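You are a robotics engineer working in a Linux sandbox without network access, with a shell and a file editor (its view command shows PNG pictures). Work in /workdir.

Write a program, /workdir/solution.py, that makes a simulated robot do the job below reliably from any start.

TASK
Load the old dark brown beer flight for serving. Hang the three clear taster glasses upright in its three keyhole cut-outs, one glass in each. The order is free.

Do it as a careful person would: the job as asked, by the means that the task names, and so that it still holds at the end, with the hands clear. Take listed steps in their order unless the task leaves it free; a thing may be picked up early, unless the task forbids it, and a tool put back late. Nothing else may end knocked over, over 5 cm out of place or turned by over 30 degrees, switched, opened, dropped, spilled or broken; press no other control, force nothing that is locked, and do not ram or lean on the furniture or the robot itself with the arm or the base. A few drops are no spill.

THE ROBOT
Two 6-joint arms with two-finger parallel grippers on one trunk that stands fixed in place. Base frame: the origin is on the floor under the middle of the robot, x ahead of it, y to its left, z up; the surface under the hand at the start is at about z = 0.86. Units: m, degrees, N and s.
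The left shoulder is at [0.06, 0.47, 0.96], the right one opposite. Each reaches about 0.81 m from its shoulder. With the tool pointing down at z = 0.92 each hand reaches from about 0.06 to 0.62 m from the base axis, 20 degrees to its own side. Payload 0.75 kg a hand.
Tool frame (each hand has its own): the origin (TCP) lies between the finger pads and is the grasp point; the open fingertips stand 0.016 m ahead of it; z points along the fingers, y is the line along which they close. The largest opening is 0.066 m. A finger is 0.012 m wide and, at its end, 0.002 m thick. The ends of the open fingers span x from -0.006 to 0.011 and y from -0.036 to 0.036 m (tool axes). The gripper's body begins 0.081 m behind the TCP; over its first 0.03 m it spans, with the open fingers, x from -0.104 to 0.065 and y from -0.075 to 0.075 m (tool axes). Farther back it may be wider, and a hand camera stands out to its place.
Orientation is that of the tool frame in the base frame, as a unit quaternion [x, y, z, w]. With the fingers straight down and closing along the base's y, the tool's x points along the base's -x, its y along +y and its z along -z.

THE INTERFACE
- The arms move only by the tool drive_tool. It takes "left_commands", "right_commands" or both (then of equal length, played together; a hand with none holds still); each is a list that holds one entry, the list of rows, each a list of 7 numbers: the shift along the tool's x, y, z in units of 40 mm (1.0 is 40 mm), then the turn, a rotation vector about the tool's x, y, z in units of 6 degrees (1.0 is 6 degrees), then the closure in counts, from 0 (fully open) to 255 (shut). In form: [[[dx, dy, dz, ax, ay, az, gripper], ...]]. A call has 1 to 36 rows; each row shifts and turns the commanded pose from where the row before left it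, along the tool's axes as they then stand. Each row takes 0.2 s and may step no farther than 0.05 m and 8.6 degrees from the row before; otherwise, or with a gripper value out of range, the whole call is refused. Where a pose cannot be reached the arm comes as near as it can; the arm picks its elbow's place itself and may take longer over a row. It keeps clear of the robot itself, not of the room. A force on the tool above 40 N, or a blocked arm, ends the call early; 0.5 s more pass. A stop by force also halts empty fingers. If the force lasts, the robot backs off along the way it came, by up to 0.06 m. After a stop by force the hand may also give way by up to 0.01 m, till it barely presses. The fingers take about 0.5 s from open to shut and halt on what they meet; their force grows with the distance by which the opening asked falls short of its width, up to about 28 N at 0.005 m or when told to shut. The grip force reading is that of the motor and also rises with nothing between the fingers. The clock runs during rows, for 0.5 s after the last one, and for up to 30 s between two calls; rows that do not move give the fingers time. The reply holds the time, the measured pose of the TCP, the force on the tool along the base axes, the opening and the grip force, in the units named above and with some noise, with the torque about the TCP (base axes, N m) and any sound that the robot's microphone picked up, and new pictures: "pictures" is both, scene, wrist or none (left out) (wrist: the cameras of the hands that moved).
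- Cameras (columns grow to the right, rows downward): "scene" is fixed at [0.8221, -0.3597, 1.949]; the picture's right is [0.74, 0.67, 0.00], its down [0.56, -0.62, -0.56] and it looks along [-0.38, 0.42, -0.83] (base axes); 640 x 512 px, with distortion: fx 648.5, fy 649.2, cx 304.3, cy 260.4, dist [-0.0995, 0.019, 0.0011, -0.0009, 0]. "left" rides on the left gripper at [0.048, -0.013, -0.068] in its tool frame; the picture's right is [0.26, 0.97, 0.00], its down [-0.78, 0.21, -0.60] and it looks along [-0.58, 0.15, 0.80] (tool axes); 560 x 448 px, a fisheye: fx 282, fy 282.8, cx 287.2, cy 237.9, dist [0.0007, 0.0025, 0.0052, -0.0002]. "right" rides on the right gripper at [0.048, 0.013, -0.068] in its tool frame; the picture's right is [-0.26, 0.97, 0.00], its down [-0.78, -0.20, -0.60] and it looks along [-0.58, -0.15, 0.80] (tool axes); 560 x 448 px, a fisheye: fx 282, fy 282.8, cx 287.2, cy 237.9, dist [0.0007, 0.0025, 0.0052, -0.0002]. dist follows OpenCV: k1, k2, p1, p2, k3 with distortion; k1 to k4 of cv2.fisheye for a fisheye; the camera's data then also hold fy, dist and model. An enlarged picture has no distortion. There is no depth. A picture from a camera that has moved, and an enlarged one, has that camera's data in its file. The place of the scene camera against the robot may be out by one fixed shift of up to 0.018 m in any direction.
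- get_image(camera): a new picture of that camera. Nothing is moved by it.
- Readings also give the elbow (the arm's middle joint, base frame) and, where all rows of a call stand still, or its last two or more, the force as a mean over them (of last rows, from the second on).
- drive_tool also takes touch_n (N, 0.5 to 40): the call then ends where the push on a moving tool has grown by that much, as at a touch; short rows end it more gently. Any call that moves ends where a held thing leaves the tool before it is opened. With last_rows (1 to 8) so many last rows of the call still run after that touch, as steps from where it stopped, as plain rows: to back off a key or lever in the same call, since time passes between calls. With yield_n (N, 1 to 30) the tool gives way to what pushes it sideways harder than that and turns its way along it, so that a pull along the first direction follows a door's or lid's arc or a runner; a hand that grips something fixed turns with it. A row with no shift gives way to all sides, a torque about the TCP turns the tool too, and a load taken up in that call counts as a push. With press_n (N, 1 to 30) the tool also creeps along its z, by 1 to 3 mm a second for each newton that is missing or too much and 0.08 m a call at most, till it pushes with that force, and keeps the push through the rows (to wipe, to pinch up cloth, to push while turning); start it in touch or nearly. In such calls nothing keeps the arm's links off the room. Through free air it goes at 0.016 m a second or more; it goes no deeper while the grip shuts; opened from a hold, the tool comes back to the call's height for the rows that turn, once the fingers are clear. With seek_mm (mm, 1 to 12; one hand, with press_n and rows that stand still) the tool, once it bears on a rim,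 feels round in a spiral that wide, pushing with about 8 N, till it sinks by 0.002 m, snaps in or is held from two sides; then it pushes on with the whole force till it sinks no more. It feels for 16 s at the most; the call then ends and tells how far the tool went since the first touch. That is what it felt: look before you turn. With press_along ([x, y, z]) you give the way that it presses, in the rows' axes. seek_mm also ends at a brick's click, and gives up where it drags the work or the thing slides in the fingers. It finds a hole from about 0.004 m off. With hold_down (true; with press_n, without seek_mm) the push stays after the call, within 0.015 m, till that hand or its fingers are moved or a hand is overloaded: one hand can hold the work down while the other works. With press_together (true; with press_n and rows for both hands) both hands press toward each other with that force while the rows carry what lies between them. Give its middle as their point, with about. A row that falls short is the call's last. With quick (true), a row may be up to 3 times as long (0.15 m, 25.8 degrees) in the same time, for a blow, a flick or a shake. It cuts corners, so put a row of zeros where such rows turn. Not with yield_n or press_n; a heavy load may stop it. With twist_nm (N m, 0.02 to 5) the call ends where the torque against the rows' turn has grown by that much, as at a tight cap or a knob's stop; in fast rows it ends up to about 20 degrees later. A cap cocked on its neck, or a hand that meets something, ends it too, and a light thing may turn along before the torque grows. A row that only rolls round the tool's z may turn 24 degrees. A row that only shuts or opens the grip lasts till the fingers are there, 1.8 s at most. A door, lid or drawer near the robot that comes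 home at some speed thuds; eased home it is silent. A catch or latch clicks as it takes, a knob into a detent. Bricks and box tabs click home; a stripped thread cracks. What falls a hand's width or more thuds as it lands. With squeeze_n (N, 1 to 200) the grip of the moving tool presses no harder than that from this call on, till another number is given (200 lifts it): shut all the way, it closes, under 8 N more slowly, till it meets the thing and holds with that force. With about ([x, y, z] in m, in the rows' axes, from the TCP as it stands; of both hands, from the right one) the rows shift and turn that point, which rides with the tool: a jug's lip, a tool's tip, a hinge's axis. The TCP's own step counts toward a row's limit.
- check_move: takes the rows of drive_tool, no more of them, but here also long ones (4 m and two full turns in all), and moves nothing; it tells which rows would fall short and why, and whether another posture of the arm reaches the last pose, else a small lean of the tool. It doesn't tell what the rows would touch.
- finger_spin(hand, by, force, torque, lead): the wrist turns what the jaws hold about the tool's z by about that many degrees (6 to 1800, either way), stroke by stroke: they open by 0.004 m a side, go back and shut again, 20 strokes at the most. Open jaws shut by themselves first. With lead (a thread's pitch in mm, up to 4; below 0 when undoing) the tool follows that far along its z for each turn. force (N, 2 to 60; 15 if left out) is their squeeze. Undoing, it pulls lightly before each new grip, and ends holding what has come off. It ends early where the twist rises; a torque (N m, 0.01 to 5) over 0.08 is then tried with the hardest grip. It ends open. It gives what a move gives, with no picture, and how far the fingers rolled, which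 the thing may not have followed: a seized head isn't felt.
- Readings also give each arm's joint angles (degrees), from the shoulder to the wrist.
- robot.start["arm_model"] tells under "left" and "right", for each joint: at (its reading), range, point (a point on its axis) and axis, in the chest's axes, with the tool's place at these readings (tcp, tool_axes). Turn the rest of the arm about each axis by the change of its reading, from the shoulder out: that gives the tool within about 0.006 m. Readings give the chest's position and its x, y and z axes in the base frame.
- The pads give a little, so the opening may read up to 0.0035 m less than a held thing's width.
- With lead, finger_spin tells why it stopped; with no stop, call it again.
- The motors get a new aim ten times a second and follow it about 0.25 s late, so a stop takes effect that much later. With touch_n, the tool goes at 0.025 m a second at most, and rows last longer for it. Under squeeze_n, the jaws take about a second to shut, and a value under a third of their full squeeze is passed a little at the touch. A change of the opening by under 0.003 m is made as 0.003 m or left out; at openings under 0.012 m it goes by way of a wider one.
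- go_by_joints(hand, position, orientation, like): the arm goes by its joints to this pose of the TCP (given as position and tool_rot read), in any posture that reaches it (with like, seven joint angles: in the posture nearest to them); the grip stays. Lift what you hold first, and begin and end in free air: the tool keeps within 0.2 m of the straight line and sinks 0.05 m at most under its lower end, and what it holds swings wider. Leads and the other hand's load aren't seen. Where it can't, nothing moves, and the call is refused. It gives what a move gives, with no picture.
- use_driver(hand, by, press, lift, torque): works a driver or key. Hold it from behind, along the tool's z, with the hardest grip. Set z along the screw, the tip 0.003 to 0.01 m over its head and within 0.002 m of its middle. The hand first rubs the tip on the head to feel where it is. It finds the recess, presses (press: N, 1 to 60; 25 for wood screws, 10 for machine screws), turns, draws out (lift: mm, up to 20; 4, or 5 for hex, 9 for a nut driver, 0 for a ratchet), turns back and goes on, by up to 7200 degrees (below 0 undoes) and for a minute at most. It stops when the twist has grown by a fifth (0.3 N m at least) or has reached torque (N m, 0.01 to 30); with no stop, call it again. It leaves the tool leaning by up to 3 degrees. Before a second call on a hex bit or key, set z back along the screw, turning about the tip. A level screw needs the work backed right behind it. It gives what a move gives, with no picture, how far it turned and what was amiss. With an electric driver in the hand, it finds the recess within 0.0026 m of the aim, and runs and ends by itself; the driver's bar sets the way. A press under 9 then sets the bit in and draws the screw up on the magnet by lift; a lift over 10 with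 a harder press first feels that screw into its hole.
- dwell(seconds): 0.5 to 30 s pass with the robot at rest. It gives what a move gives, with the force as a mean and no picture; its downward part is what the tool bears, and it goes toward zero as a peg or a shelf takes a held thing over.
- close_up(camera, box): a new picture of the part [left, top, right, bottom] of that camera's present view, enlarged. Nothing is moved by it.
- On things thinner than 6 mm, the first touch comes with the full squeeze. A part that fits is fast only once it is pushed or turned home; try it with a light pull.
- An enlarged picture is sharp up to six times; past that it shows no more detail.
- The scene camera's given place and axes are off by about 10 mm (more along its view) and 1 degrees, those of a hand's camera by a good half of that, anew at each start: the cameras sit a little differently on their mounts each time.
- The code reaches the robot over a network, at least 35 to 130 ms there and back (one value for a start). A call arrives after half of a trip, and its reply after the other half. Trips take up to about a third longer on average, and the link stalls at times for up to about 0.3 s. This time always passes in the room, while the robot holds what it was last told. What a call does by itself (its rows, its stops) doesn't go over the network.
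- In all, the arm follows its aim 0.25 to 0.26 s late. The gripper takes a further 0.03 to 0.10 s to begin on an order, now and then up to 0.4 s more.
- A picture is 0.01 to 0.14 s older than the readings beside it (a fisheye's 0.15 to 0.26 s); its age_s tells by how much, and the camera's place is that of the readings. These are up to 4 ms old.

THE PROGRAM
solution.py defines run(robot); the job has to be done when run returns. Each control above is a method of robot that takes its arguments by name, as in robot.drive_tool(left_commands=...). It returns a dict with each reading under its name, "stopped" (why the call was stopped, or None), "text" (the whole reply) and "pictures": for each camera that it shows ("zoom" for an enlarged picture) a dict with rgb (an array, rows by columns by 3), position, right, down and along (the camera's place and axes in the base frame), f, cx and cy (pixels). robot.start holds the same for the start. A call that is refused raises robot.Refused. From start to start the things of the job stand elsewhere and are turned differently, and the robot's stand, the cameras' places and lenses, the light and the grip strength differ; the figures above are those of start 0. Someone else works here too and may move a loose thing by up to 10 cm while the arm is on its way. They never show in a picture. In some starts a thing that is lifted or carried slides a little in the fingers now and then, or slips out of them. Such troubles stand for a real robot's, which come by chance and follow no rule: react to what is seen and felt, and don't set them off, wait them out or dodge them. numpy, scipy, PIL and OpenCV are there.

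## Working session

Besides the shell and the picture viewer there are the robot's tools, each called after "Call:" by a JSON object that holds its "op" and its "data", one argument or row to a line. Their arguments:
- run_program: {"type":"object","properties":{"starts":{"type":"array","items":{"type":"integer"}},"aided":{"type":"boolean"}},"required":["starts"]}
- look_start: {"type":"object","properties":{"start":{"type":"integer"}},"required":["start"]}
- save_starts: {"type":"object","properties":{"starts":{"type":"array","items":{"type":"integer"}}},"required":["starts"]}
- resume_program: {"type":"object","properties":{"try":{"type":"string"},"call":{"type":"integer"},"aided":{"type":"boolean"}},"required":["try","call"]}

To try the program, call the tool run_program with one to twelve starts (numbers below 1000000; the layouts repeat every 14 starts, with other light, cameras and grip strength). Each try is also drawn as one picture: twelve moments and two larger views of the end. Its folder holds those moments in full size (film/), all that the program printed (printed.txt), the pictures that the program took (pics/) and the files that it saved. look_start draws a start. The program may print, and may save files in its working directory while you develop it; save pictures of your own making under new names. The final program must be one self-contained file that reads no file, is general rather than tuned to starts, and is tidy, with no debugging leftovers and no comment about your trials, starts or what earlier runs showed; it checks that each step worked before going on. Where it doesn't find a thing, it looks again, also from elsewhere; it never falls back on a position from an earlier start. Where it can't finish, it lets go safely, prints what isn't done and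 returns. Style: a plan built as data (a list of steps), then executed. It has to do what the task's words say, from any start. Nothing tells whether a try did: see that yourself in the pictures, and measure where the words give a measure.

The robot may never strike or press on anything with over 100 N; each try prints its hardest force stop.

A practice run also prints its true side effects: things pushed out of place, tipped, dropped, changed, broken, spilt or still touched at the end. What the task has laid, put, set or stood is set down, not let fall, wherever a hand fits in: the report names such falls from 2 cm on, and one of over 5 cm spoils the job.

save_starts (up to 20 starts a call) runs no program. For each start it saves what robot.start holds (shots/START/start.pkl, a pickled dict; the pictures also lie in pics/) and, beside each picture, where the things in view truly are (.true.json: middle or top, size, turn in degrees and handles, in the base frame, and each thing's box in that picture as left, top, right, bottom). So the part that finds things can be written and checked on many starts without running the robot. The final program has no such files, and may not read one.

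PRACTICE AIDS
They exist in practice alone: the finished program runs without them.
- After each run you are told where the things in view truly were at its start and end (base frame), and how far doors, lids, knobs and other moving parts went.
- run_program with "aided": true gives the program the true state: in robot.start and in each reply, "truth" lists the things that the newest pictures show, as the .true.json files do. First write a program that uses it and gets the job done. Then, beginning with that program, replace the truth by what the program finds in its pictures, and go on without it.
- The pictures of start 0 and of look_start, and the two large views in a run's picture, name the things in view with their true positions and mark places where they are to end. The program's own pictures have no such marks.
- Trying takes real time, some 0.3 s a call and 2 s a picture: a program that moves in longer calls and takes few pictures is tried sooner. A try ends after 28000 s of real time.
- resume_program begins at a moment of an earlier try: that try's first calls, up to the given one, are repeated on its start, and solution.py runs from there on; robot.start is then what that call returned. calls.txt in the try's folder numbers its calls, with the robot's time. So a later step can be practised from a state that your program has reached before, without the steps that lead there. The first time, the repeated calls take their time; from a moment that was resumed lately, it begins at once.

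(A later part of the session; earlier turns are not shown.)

View /tmp/hands0.png

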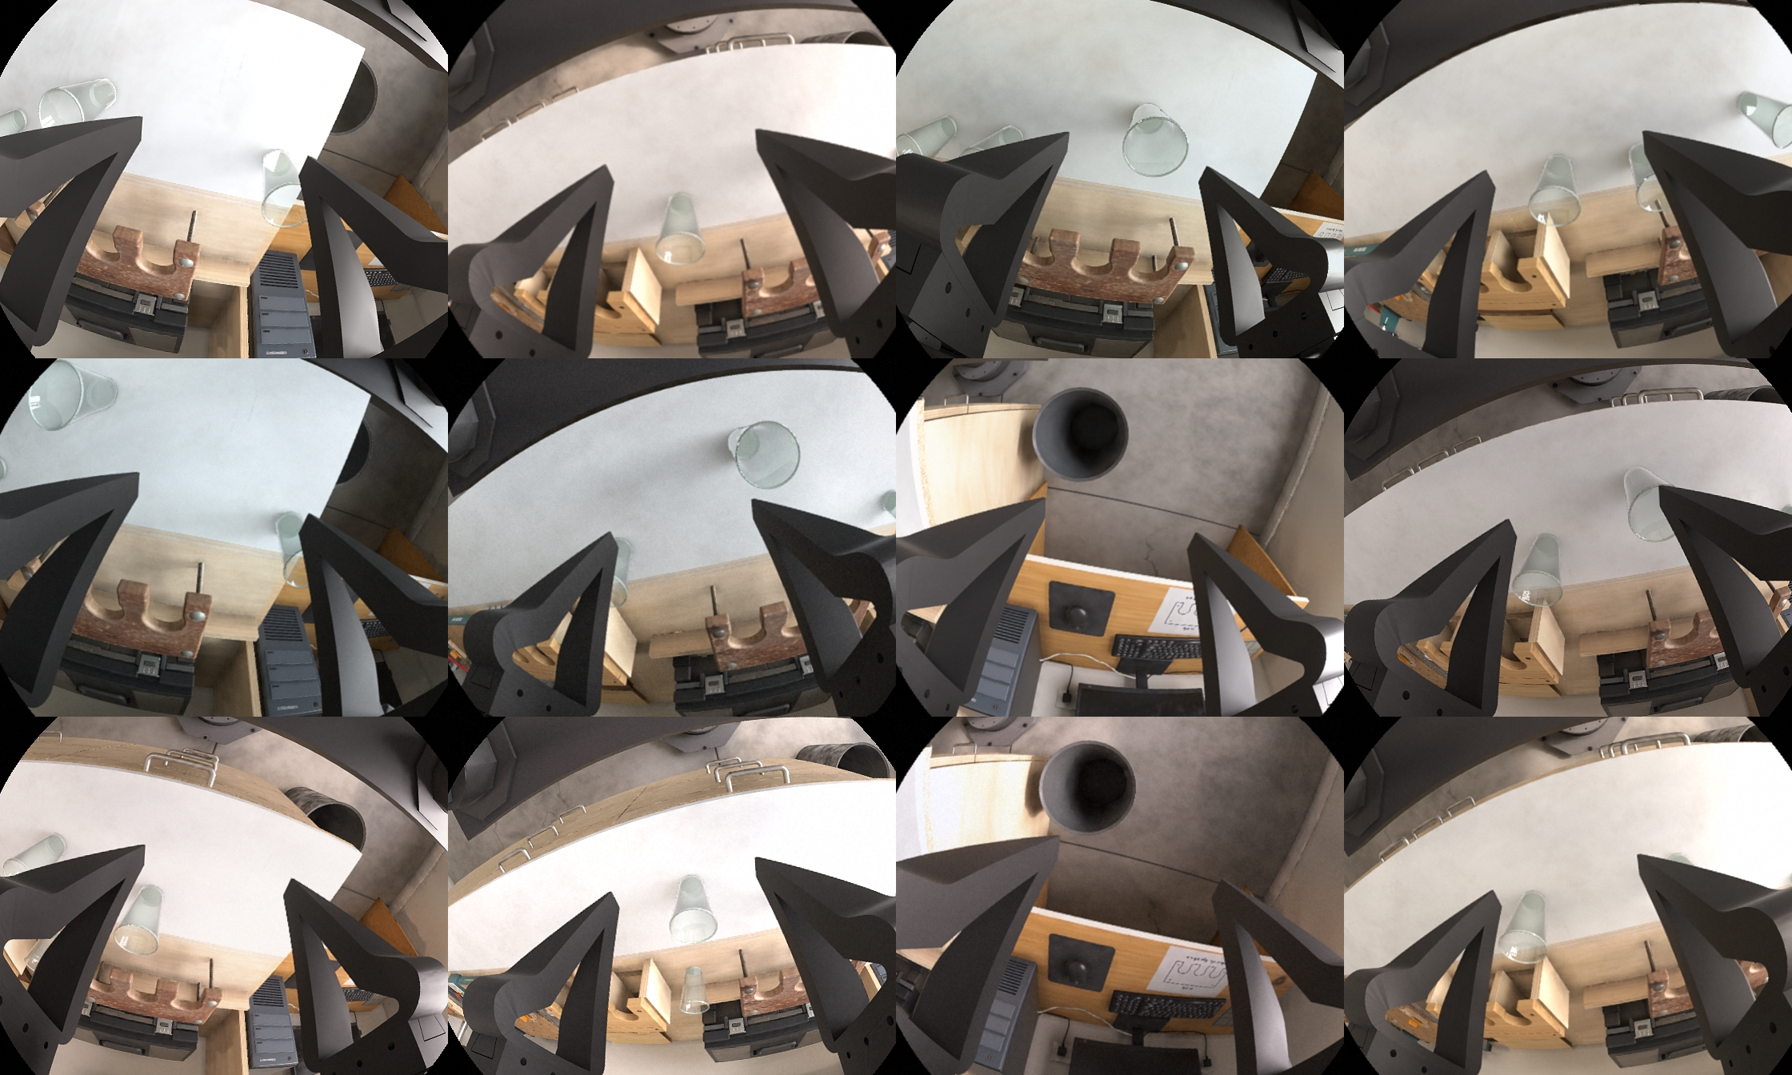

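View /tmp/z.png

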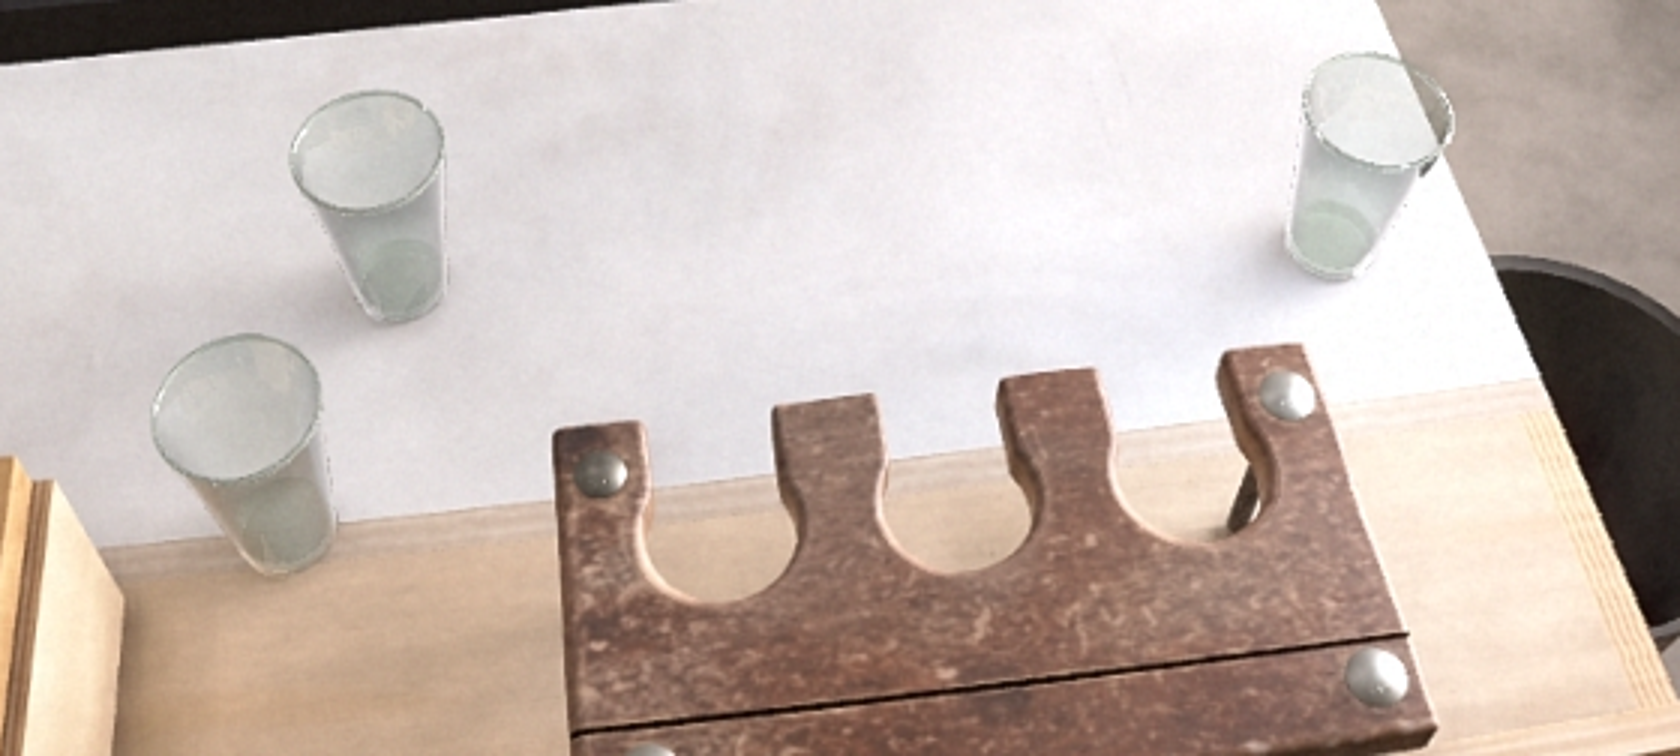

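```bash
mkdir -p /workdir/dev && cd /workdir && cat > solution.py <<'EOF'
import numpy as np, pickle, os, sys
from scipy.spatial.transform import Rotation as Rot

def run(robot):
    print(os.getcwd(), os.listdir('.'), os.path.exists('/workdir/dev'))
    print([m for m in dir(robot) if not m.startswith('_')])
    out = {}
    tr = robot.start.get('truth')
    print(type(tr), tr)
    things = tr if isinstance(tr, list) else tr['things']
    out['start'] = robot.start
    boxes = {'g1': [120, 280, 220, 380], 'g2': [75, 360, 175, 460], 'f1': [215, 370, 395, 512], 'f2': [350, 360, 530, 512],
             'gr': [70, 40, 250, 190]}
    for k, b in boxes.items():
        r = robot.close_up(camera='scene', box=b)
        out[k] = r
        print(k, r['text'], {a: (v if a != 'rgb' else v.shape) for a, v in r['pictures']['zoom'].items()})
    r = robot.close_up(camera='left', box=[100, 100, 460, 400])
    out['l'] = r
    print(r['text'], {a: (v if a != 'rgb' else v.shape) for a, v in r['pictures']['zoom'].items()})
    for i in range(3):
        r = robot.drive_tool(left_commands=[[[0, 0, 0, 0, 0, 0, 0]]])
        print(r['time'], r['left_position'], r['left_tool_rot'])
    print(r['text']); print(r.keys())
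    for d in (0.5, -0.5, 0.05, 0.05, 0.05, 0.05, -0.05, -0.05, -0.05, -0.05):
        r = robot.drive_tool(left_commands=[[[0, d, 0, 0, 0, 0, 0]]])
        print(d, r['time'], r['left_position'], r['left_tool_rot'], r['left_ft_force'])
    for d in (-0.5, 0.5, 0.05, 0.05, 0.05, 0.05, -0.05, -0.05, -0.05, -0.05):
        r = robot.drive_tool(left_commands=[[[0, 0, d, 0, 0, 0, 0]]])
        print(d, r['time'], r['left_position'], r['left_tool_rot'], r['left_ft_force'])
    r = robot.check_move(left_commands=[[[-5, 0, 0, 0, 0, 0, 0], [-5, 0, 0, 0, 0, 0, 0]]])
    print(r)
    pickle.dump(out, open('out.pkl', 'wb'))
EOF
```

```text
(no output)
```

Call:
{"op": "run_program", "data": {
  "starts": [7],
  "aided": true
}}

```text
start 7: the program ran to its end; ended at 18 s after 30 calls; force stops 0; side effects: none; picture: runs/002_start7/film.png
truly, at the start (base frame, m): taster glass middle [0.44, 0.32, 0.913], turned 103.0 degrees; old beer flight first keyhole top [0.602, 0.19, 0.906], turned -90.0 degrees; taster glass middle [0.405, -0.122, 0.913], turned -68.0 degrees; old beer flight second keyhole top [0.602, 0.1, 0.906], turned -90.0 degrees; taster glass middle [0.526, -0.172, 0.913], turned -44.0 degrees; old beer flight third keyhole top [0.601, 0.01, 0.906], turned -90.0 degrees; small-headed carriage bolt middle [0.575, -0.033, 0.917], turned -90.0 degrees; grimy carriage bolt middle [0.577, 0.235, 0.917], turned -90.0 degrees; old beer flight middle [0.633, 0.1, 0.959], turned -90.0 degrees; top tool drawer middle [0.452, 0.069, 0.713], slid to 0.0 (shut 0.0, open 0.36)
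truly, at the end (base frame, m): taster glass middle [0.44, 0.32, 0.913], turned 103.0 degrees; old beer flight first keyhole top [0.602, 0.19, 0.906], turned -90.0 degrees; taster glass middle [0.405, -0.122, 0.913], turned -68.0 degrees; old beer flight second keyhole top [0.602, 0.1, 0.906], turned -90.0 degrees; taster glass middle [0.526, -0.172, 0.913], turned -44.0 degrees; old beer flight third keyhole top [0.601, 0.01, 0.906], turned -90.0 degrees; small-headed carriage bolt middle [0.575, -0.033, 0.917], turned -90.0 degrees; grimy carriage bolt middle [0.577, 0.235, 0.917], turned -90.0 degrees; old beer flight middle [0.633, 0.1, 0.959], turned -90.0 degrees; top tool drawer middle [0.452, 0.069, 0.713], slid to 0.0 (shut 0.0, open 0.36)
truly, parts that move: top tool drawer slides from 0 (shut) to 360 (open) mm: 0 at the start, 0 to 0 on the way, 0 at the end
9 [0.2605, 0.1287, 1.0957] [0.0, 1.0, 0.003, -0.003] [3.6, -5.5, 7.0]
0.05 12.7 [0.2608, 0.1284, 1.0925] [0.0, 1.0, 0.003, -0.003] [4.1, -5.8, 7.9]
0.05 13.5 [0.2606, 0.1284, 1.0896] [0.0, 1.0, 0.003, -0.004] [3.7, -6.8, 7.3]
0.05 14.2 [0.2607, 0.1284, 1.0871] [0.0, 1.0, 0.004, -0.004] [5.0, -7.6, 6.5]
0.05 15.0 [0.2608, 0.1283, 1.085] [0.0, 1.0, 0.003, -0.004] [5.6, -6.6, 7.6]
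-0.05 15.8 [0.2608, 0.1283, 1.0849] [0.0, 1.0, 0.004, -0.004] [1.5, -0.3, -0.4]
-0.05 16.5 [0.2603, 0.1292, 1.085] [0.0, 1.0, 0.006, -0.005] [-3.5, 7.0, -8.0]
-0.05 17.3 [0.2599, 0.1294, 1.0859] [0.0, 1.0, 0.007, -0.005] [-4.0, 9.0, -8.8]
-0.05 18.1 [0.26, 0.1298, 1.0885] [0.0, 1.0, 0.007, -0.005] [-4.3, 8.1, -9.6]
{'stopped': None, 'text': 'left hand would fall short: row 1, 2 (row 1: joint 5 at its end (1 is at the shoulder); short by 0.028 m and 0.0 degrees; no clear posture reaches the last pose from here)', 'left hand would fall short': 'row 1, 2 (row 1: joint 5 at its end (1 is at the shoulder); short by 0.028 m and 0.0 degrees; no clear posture reaches the last pose from here)', 'truth': [{'name': 'taster glass', 'centre': [0.44, 0.32, 0.913], 'size': [0.067, 0.065, 0.105], 'yaw': 103.0, 'tilt': 0, 'foot_top_z': [0.86, 0.965]}, {'name': 'old beer flight first keyhole', 'top': [0.602, 0.19, 0.906], 'size': [0.054, 0.054], 'yaw': -90.0}, {'name': 'taster glass', 'centre': [0.405, -0.122, 0.913], 'size': [0.067, 0.065, 0.105], 'yaw': -68.0, 'tilt': 0, 'foot_top_z': [0.86, 0.965]}, {'name': 'old beer flight second keyhole', 'top': [0.602, 0.1, 0.906], 'size': [0.054, 0.054], 'yaw': -90.0}, {'name': 'taster glass', 'centre': [0.526, -0.172, 0.913], 'size': [0.067, 0.065, 0.105], 'yaw': -44.0, 'tilt': 0, 'foot_top_z': [0.86, 0.965]}, {'name': 'old beer flight third keyhole', 'top': [0.601, 0.01, 0.906], 'size': [0.054, 0.054], 'yaw': -90.0}, {'name': 'small-headed carriage bolt', 'centre': [0.575, -0.033, 0.917], 'size': [0.02, 0.019, 0.113], 'yaw': -90.0, 'tilt': 0, 'foot_top_z': [0.86, 0.973]}, {'name': 'grimy carriage bolt', 'centre': [0.577, 0.235, 0.917], 'size': [0.022, 0.021, 0.113], 'yaw': -90.0, 'tilt': 0, 'foot_top_z': [0.86, 0.973]}, {'name': 'old beer flight',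 'centre': [0.633, 0.1, 0.959], 'size': [0.302, 0.162, 0.02], 'yaw': -90.0, 'tilt': 0, 'foot_top_z': [0.949, 0.969]}, {'name': 'top tool drawer', 'centre': [0.452, 0.069, 0.713], 'handles': [[0.224, 0.069, 0.745]], 'moves': 'slides', 'axis': [-1.0, 0.0, 0.0], 'now': 0.0, 'shut_open': [0.0, 0.36]}], 'pictures': {}}
```

```bash
cd /workdir; ls -R runs/002_start7 | head -50; cut -c1-700 runs/002_start7/printed.txt; head -12 runs/002_start7/calls.txt | cut -c1-200
```

```text
runs/002_start7:
calls.txt
film
film.png
out.pkl
pics
printed.txt
solution.py

runs/002_start7/film:
00_0s.png
01_0s.png
02_5s.png
03_5s.png
04_5s.png
05_10s.png
06_10s.png
07_16s.png
08_16s.png
09_16s.png
10_18s.png
11_18s.png

runs/002_start7/pics:
000_left.json
000_left.png
000_right.json
000_right.png
000_scene.json
000_scene.png
001_zoom.json
001_zoom.png
002_zoom.json
002_zoom.png
003_zoom.json
003_zoom.png
004_zoom.json
004_zoom.png
005_zoom.json
005_zoom.png
006_zoom.json
006_zoom.png
/workdir/runs/002_start7 ['.link', 'solution.py', 'printed.txt', 'pics'] True
['Refused', 'start']
<class 'list'> [{'name': 'taster glass', 'centre': [0.44, 0.32, 0.913], 'size': [0.067, 0.065, 0.105], 'yaw': 103.0, 'tilt': 0, 'foot_top_z': [0.86, 0.965]}, {'name': 'old beer flight first keyhole', 'top': [0.602, 0.19, 0.906], 'size': [0.054, 0.054], 'yaw': -90.0}, {'name': 'taster glass', 'centre': [0.405, -0.122, 0.913], 'size': [0.067, 0.065, 0.105], 'yaw': -68.0, 'tilt': 0, 'foot_top_z': [0.86, 0.965]}, {'name': 'old beer flight second keyhole', 'top': [0.602, 0.1, 0.906], 'size': [0.054, 0.054], 'yaw': -90.0}, {'name': 'taster glass', 'centre': [0.526, -0.172, 0.913], 'size': [0.067, 0.065, 0.105], 'yaw': -44.0, 'tilt': 0, 'foot_top_z': [0.86, 0.965]}, {'name': 'old beer flight third 
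g1 5.07 times; it has an f, cx and cy of its own {'position': array([ 0.9319, -0.0029,  1.6206]), 'right': array([0.1379, 0.9904, 0.    ]), 'down': array([ 0.7403, -0.1031, -0.6643]), 'along': array([-0.6579,  0.0916, -0.7475]), 'f': 3284.8, 'cx': 1005.4, 'cy': -99.2, 'age_s': 0.119, 'rgb': (512, 640, 3)}
g2 4.95 times; it has an f, cx and cy of its own {'position': array([ 0.9319, -0.0029,  1.6206]), 'right': array([0.1379, 0.9904, 0.    ]), 'down': array([ 0.7403, -0.1031, -0.6643]), 'along': array([-0.6579,  0.0916, -0.7475]), 'f': 3211.7, 'cx': 1221.2, 'cy': -495.5, 'age_s': 0.122, 'rgb': (512, 640, 3)}
f1 3.50 times; it has an f, cx and cy of its own {'position': array([ 0.9319, -0.0029,  1.6206]), 'right': array([0.1379, 0.9904, 0.    ]), 'down': array([ 0.7403, -0.1031, -0.6643]), 'along': array([-0.6579,  0.0916, -0.7475]), 'f': 2268.5, 'cx': 316.9, 'cy': -382.7, 'age_s': 0.125, 'rgb': (512, 640, 3)}
f2 3.24 times; it has an f, cx and cy of its own {'position': array([ 0.9319, -0.0029,  1.6206]), 'right': array([0.1379, 0.9904, 0.    ]), 'down': array([ 0.7403, -0.1031, -0.6643]), 'along': array([-0.6579,  0.0916, -0.7475]), 'f': 2098.0, 'cx': -129.7, 'cy': -322.8, 'age_s': 0.129, 'rgb': (512, 640, 3)}
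gr 3.29 times; it has an f, cx and cy of its own {'position': array([ 0.9319, -0.0029,  1.6206]), 'right': array([0.1379, 0.9904, 0.    ]), 'down': array([ 0.7403, -0.1031, -0.6643]), 'along': array([-0.6579,  0.0916, -0.7475]), 'f': 2136.2, 'cx': 804.9, 'cy': 744.0, 'age_s': 0.098, 'rgb': (512, 640, 3)}
1.16 times; it has an f, cx and cy of its own {'position': array([0.2115, 0.116 , 1.16  ]), 'right': array([-0.2542,  0.9671,  0.009 ]), 'down': array([0.7804, 0.1996, 0.5927]), 'along': array([ 0.5713,  0.1576, -0.8055]), 'f': 327.2, 'cx': 295.3, 'cy': 256.2, 'age_s': 0.175, 'rgb': (560, 560, 3)}
1.2 [0.2599, 0.1289, 1.0914] [0.0, 1.0, 0.004, -0.004]
2.0 [0.2599, 0.1289, 1.0914] [0.0, 1.0, 0.004, -0.004]
2.7 [0.2599, 0.129, 1.0914] [0.0, 1.0, 0.004, -0.004]
time: 2.7
left_position: [0.2599, 0.129, 1.0914]
left_tool_rot: [0.0, 1.0, 0.004, -0.004]
left_ft_force: [-0.4, -0.5, 0.0]
left_mean force: [-0.54, -0.63, 0.14]
left_ft_torque: [0.07, -0.03, 0.06]
left_width: 0.066
left_finger_force: 0.0
left_joint angles: [59.5, 7.9, 0.0, 73.9, 0.2, 98.7, 59.5]
left_elbow: [0.111, 0.384, 1.249]
right_position: [0.2703, -0.1042, 1.0915]
right_tool_rot: [0.0, 1.0, -0.004, -0.003]
right_ft_force: [-1.5, -2.3, -2.3]
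right_mean force: [-1.92, -3.17, -2.54]
right_ft_torque: [0.18, -0.06, 0.0]
right_width: 0.066
right_finger_force: 0.1
right_joint angles: [60.1, 13.7, 0.0, 66.0, 0.0, 100.9, 60.0]
right_elbow: [0.124, -0.3579, 1.237]
left joints allow a turn about the tool's z of: [230.0, -110.0]
chest position: [-0.0, 0.0001, 0.9599]
chest axes: [[1.0, 0.0, 0.0], [0.0, 1.0, 0.0], [0.0, 0.0, 1.0]]
dict_keys(['stopped', 'text', 'time', 'left_position', 'left_tool_rot', 'left_ft_force', 'left_mean force', 'left_ft_torque', 'left_width', 'left_finger_force', 'left_joint angles', 'left_elbow', 'right_position', 'right_tool_rot', 'right_ft_force', 'right_mean force', 'right_ft_torque', 'right_width', 'right_finger_force', 'right_joint angles', 'right_elbow', "left joints allow a turn about the tool's z of", 'chest position', 'chest axes', 'truth', 'pictures'])
0.5 3.5 [0.2612, 0.1446, 1.0845] [0.0, 1.0, 0.012, -0.009] [9.1, -15.9, 7.9]
-0.5 4.2 [0.2603, 0.1325, 1.0933] [0.0, 1.0, 0.0, -0.002] [-7.4, 14.8, -9.3]
0.05 5.0 [0.2595, 0.1306, 1.0931] [0.0, 1.0, 0.001, -0.002] [-1.3, 2.5, -0.2]
0.05 5.8 [0.2598, 0.131, 1.0927] [-0.001, 1.0, 0.001, -0.003] [2.6, -7.1, 6.3]
0.05 6.5 [0.2594, 0.1325, 1.0897] [-0.001, 1.0, 0.005, -0.004] [4.8, -10.1, 8.2]
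0.05 7.3 [0.2596, 0.1344, 1.0872] [-0.001, 1.0, 0.01, -0.007] [7.5, -13.1, 7.9]
-0.05 8.1 [0.2596, 0.1345, 1.0872] [-0.001, 1.0, 0.01, -0.007] [0.4, -1.0, -2.3]
-0.05 8.8 [0.2597, 0.1343, 1.0878] [-0.001, 1.0, 0.008, -0.006] [-4.4, 8.5, -8.5]
-0.05 9.6 [0.2602, 0.1328, 1.0901] [0.0, 1.0, 0.004, -0.004] [-5.3, 10.5, -8.9]
-0.05 10.4 [0.2596, 0.1309, 1.093] [0.0, 1.0, 0.001, -0.003] [-6.6, 13.2, -9.5]
-0.5 11.2 [0.2594, 0.1315, 1.1138] [0.0, 1.0, 0.0, -0.002] [-6.8, 15.1, -10.3]
0.5 11.9 [0.2605, 0.1287, 1.0957] [0.0, 1.0, 0.003, -0.003] [3.6, -5.5, 7.0]
0.05 12.7 [0.2608, 0.1284, 1.0925] [0.0, 1.0, 0.003, -0.003] [4.1, -5.8, 7.9]
0.05 13.5 [0.2606, 0.1284, 1.0896] [0.0, 1.0, 0.003, -0.004] [3.7, -6.8, 7.3]
0.05 14.2 [0.2607, 0.1284, 1.0871] [0.0, 1.0, 0.004, -0.004] [5.0, -7.6, 6.5]
0.05 15.0 [0.2608, 0.1283, 1.085] [0.0, 1.0, 0.003, -0.004] [5.6, -6.6, 7.6]
-0.05 15.8 [0.2608, 0.1283, 1.0849] [0.0, 1.0, 0.004, -0.004] [1.5, -0.3, -0.4]
-0.05 16.5 [0.2603, 0.1292, 1.085] [0.0, 1.0, 0.006, -0.005] [-3.5, 7.0, -8.0]
-0.05 17.3 [0.2599, 0.1294, 1.0859] [0.0, 1.0, 0.007, -0.005] [-4.0, 9.0, -8.8]
-0.05 18.1 [0.26, 0.1298, 1.0885] [0.0, 1.0, 0.007, -0.005] [-4.3, 8.1, -9.6]
{'stopped': None, 'text': 'left hand would fall short: row 1, 2 (row 1: joint 5 at its end (1 is at the shoulder); short by 0.028 m and 0.0 degrees; no clear posture reaches the last pose from here)', 'left hand would fall short': 'row 1, 2 (row 1: joint 5 at its end (1 is at the shoulder); short by 0.028 m and 0.0 degrees; no clear posture reaches the last pose from here)', 'truth': [{'name': 'taster glass', 'centre': [0.44, 0.32, 0.913], 'size': [0.067, 0.065, 0.105], 'yaw': 103.0, 'tilt': 0, 'foot_top_z': [0.86, 0.965]}, {'name': 'old beer flight first keyhole', 'top': [0.602, 0.19, 0.906], 'size': [0.054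, 0.054], 'yaw': -90.0}, {'name': 'taster glass', 'centre': [0.405, -0.122, 0.913], '
1 0.1 s close_up
2 0.1 s close_up
3 0.2 s close_up
4 0.3 s close_up
5 0.3 s close_up
6 0.4 s close_up
7 1.2 s drive_tool
8 2.0 s drive_tool
9 2.7 s drive_tool
10 3.5 s drive_tool
11 4.2 s drive_tool
12 5.0 s drive_tool
```

```bash
cd /workdir; cat > dev/montage.py <<'EOF'
import sys
from PIL import Image, ImageDraw
def montage(files, out, cols=3, scale=1.0, labels=None):
    ims=[Image.open(f).convert('RGB') if isinstance(f,str) else Image.fromarray(f) for f in files]
    w=max(i.width for i in ims); h=max(i.height for i in ims)
    rows=(len(ims)+cols-1)//cols
    W=Image.new('RGB',(w*cols,h*rows))
    for j,im in enumerate(ims):
        if labels is not None:
            ImageDraw.Draw(im).text((4,4),str(labels[j]),fill=(255,255,0))
        W.paste(im,((j%cols)*w,(j//cols)*h))
    if scale!=1: W=W.resize((int(W.width*scale),int(W.height*scale)),Image.LANCZOS)
    W.save(out)
if __name__=='__main__':
    fs=sys.argv[4:]
    montage(fs,sys.argv[1],int(sys.argv[2]),float(sys.argv[3]),[f.split('/')[-1] for f in fs])
EOF
python3 dev/montage.py /tmp/m.png 3 1 runs/002_start7/pics/00[1-6]_zoom.png
```

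```text
(no output)
```

View /tmp/m.png

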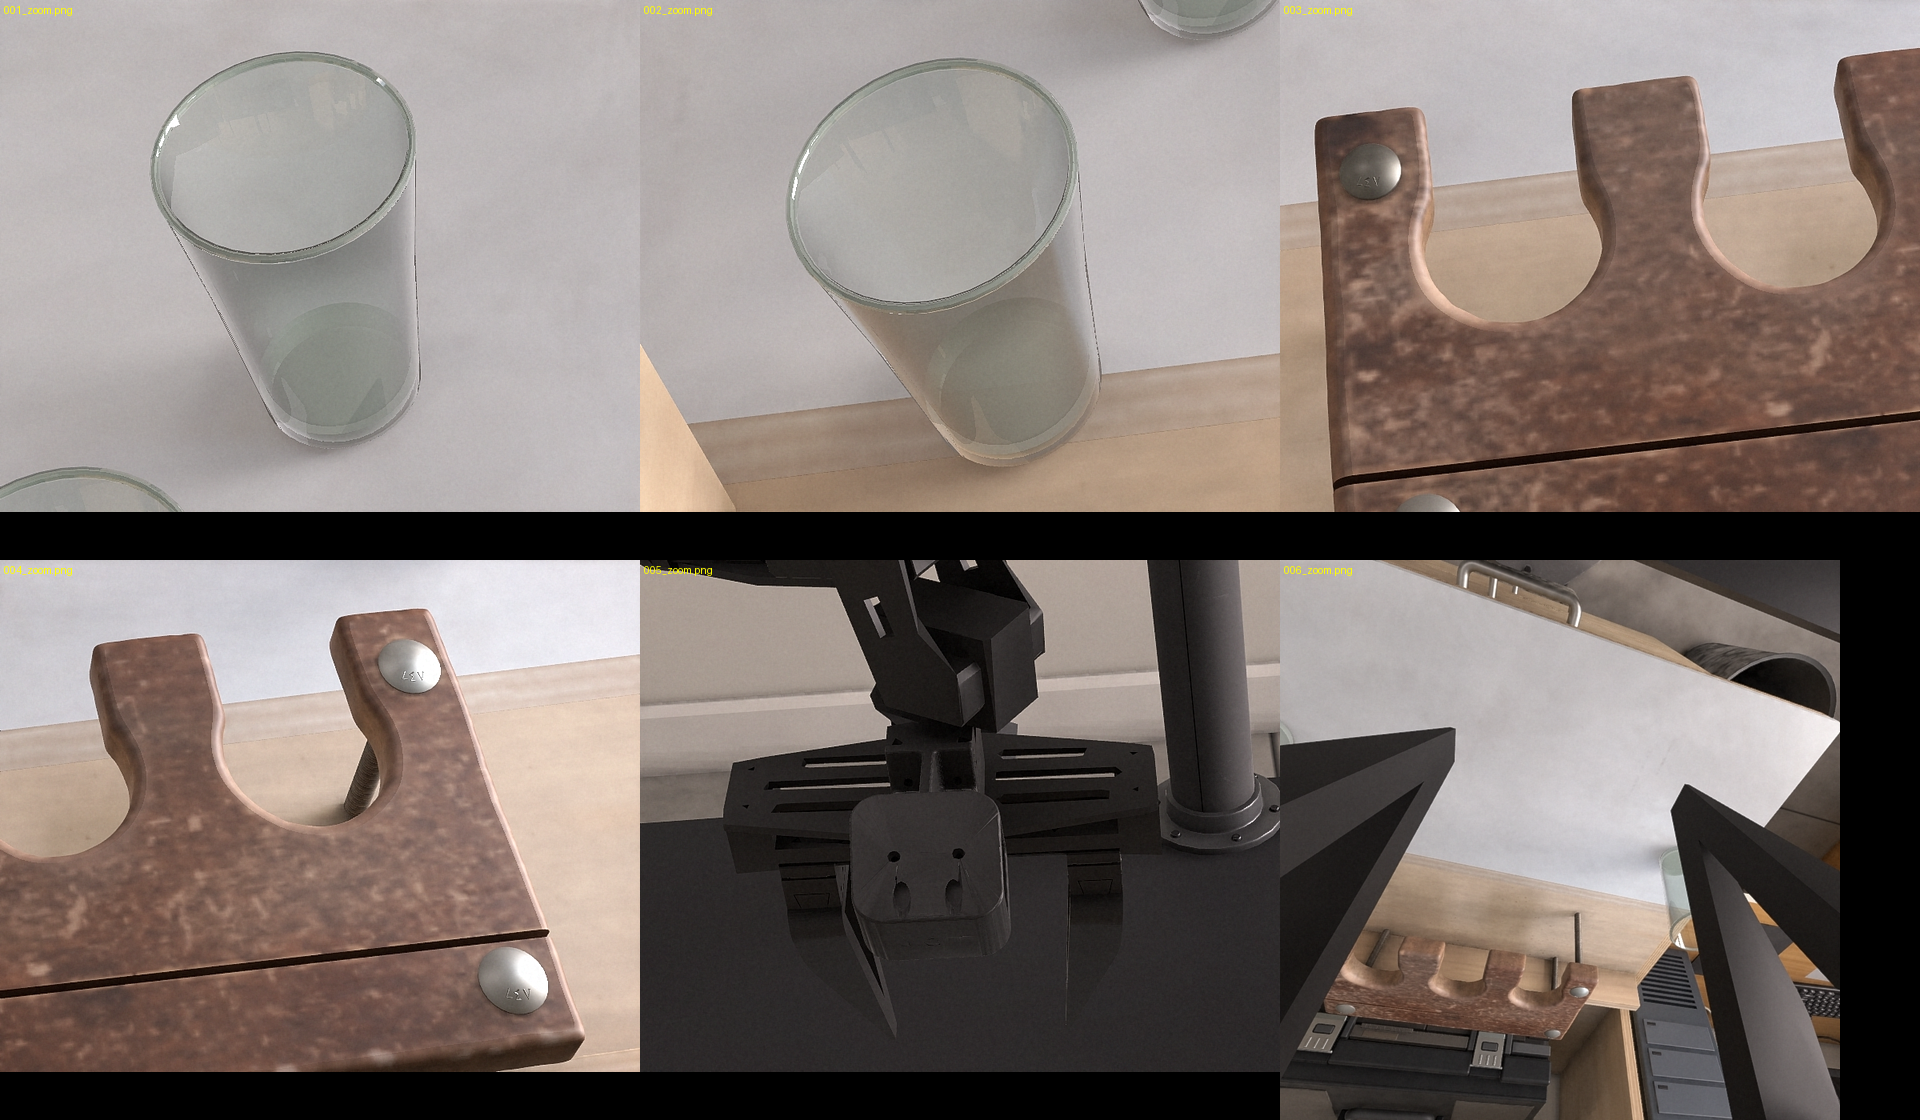

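```bash
cd /workdir; cat > dev/geo.py <<'EOF'
import numpy as np, cv2, pickle, json
from scipy.spatial.transform import Rotation as Rot
from scipy.optimize import least_squares
class Cam:
    def __init__(s,p):
        s.p=np.array(p['position'],float)
        R=np.array([p['right'],p['down'],p['along']],float).T
        u,_,v=np.linalg.svd(R); s.R=u@v
        s.f=np.array([p['f'],p.get('fy',p['f'])]); s.c=np.array([p['cx'],p['cy']])
        s.model=p.get('model'); s.d=np.array(p.get('dist',[0]*5),float); s.rgb=p.get('rgb')
    def moved(s,x):
        import copy
        c=copy.copy(s); c.p=s.p+x[:3]; c.R=Rot.from_rotvec(x[3:6]).as_matrix()@s.R; return c
    def proj(s,P):
        q=(np.asarray(P,float)-s.p)@s.R
        if s.model=='fisheye':
            r=np.hypot(q[...,0],q[...,1])+1e-12; t=np.arctan2(r,q[...,2]); t2=t*t; d=s.d
            td=t*(1+t2*(d[0]+t2*(d[1]+t2*(d[2]+t2*d[3]))))
            xy=q[...,:2]*(td/r)[...,None]
        else:
            xy=q[...,:2]/q[...,2:]
            if s.model=='radial':
                x,y=xy[...,0],xy[...,1]; r2=x*x+y*y; k1,k2,p1,p2,k3=s.d
                g=1+r2*(k1+r2*(k2+r2*k3))
                xy=np.stack([x*g+2*p1*x*y+p2*(r2+2*x*x),y*g+p1*(r2+2*y*y)+2*p2*x*y],-1)
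        return xy*s.f+s.c
    def ray(s,uv):
        xy=(np.asarray(uv,float)-s.c)/s.f
        if s.model=='fisheye':
            td=np.linalg.norm(xy,axis=-1)+1e-12; t=td.copy(); d=s.d
            for _ in range(8):
                t2=t*t; t=td/(1+t2*(d[0]+t2*(d[1]+t2*(d[2]+t2*d[3]))))
            q=np.concatenate([xy*(np.sin(t)/td)[...,None],np.cos(t)[...,None]],-1)
        else:
            if s.model=='radial':
                sh=xy.shape; xy=cv2.undistortPoints(xy.reshape(-1,1,2),np.eye(3),s.d).reshape(sh)
            q=np.concatenate([xy,np.ones(xy.shape[:-1]+(1,))],-1); q/=np.linalg.norm(q,axis=-1,keepdims=True)
        return q@s.R.T
    def onz(s,uv,z):
        d=s.ray(uv); return s.p+d*((z-s.p[2])/d[...,2])[...,None]
def circ(c,r,z,n=60):
    a=np.linspace(0,2*np.pi,n,endpoint=False); return np.stack([c[0]+r*np.cos(a),c[1]+r*np.sin(a),np.full(n,z)],1)
EOF
cat > dev/fit1.py <<'EOF'
import sys; sys.path.insert(0,'dev')
from geo import *
o=pickle.load(open('runs/002_start7/out.pkl','rb'))
C={k:Cam(o[k]['pictures']['zoom']) for k in ('g1','g2','f1','f2')}
S=Cam(o['start']['pictures']['scene'])
obs=[('f1',(90,171),(0.575,-0.033,0.970)),('f2',(408,107),(0.577,0.2345,0.970)),('f2',(513,421),(0.693,0.233,0.970)),
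 ('g1',(283,158),(0.405,-0.122,0.964)),('g2',(292,186),(0.526,-0.172,0.964))]
def res(x):
    r=[C[k].moved(x).proj(P)-uv for k,uv,P in obs]
    r.append(3*(S.moved(x).proj((0.44,0.32,0.964))-(40+1378/3,260+110/3)))
    return np.concatenate(r+[x[:3]/0.015,x[3:]/0.02])
s=least_squares(res,np.zeros(6)); print(s.x,np.round(s.fun,1))
# rectified board
x0,y0=0.633,0.1; k=5000
X,Y=np.meshgrid(np.arange(-0.09,0.09,1/k),np.arange(-0.16,0.16,1/k),indexing='ij')
P=np.stack([X+x0,Y+y0,np.full_like(X,0.969)],-1)
out=None
for n in ('f1','f2'):
    uv=C[n].moved(s.x).proj(P).astype(np.float32)
    im=cv2.remap(C[n].rgb,uv[...,0],uv[...,1],cv2.INTER_LINEAR)
    out=im if out is None else np.where((im.sum(-1)>0)[...,None]&(Y>0)[...,None],im,out)
out=out.copy()
for g in np.arange(-0.16,0.161,0.01):
    c=int(round((g+0.16)*k)); cv2.line(out,(c,0),(c,899),(0,255,255) if abs(g*100)%5<0.01 or abs(g*100)%5>4.99 else (0,120,120),1)
for g in np.arange(-0.09,0.091,0.01):
    c=int(round((g+0.09)*k)); cv2.line(out,(0,c),(1599,c),(0,255,255) if abs(g*100)%5<0.01 or abs(g*100)%5>4.99 else (0,120,120),1)
cv2.imwrite('/tmp/rect.png',out[...,::-1])
ims=[]
for n,c in (('g1',(0.405,-0.122)),('g2',(0.526,-0.172))):
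    cam=C[n].moved(s.x); im=cv2.resize(cam.rgb,None,fx=2,fy=2,interpolation=cv2.INTER_CUBIC)
    for r,z in ((0.033,0.964),(0.022,0.8605),(0.0275,0.912)):
        for uv in cam.proj(circ(c,r,z)): cv2.circle(im,tuple(np.round(uv*2+0.5).astype(int)),1,(255,0,0),-1)
    ims.append(im[50:1000,250:1000])
cv2.imwrite('/tmp/gl.png',np.hstack(ims)[...,::-1])
EOF
python3 dev/fit1.py
```

```text
[ 0.00480714 -0.00625957  0.00844539  0.00302007  0.00755605  0.00490526] [-1.   1.1  0.3 -1.1  0.5  0.6  0.2 -0.1  0.4 -0.5 -0.8  0.2  0.3 -0.4
  0.6  0.2  0.4  0.2]
```

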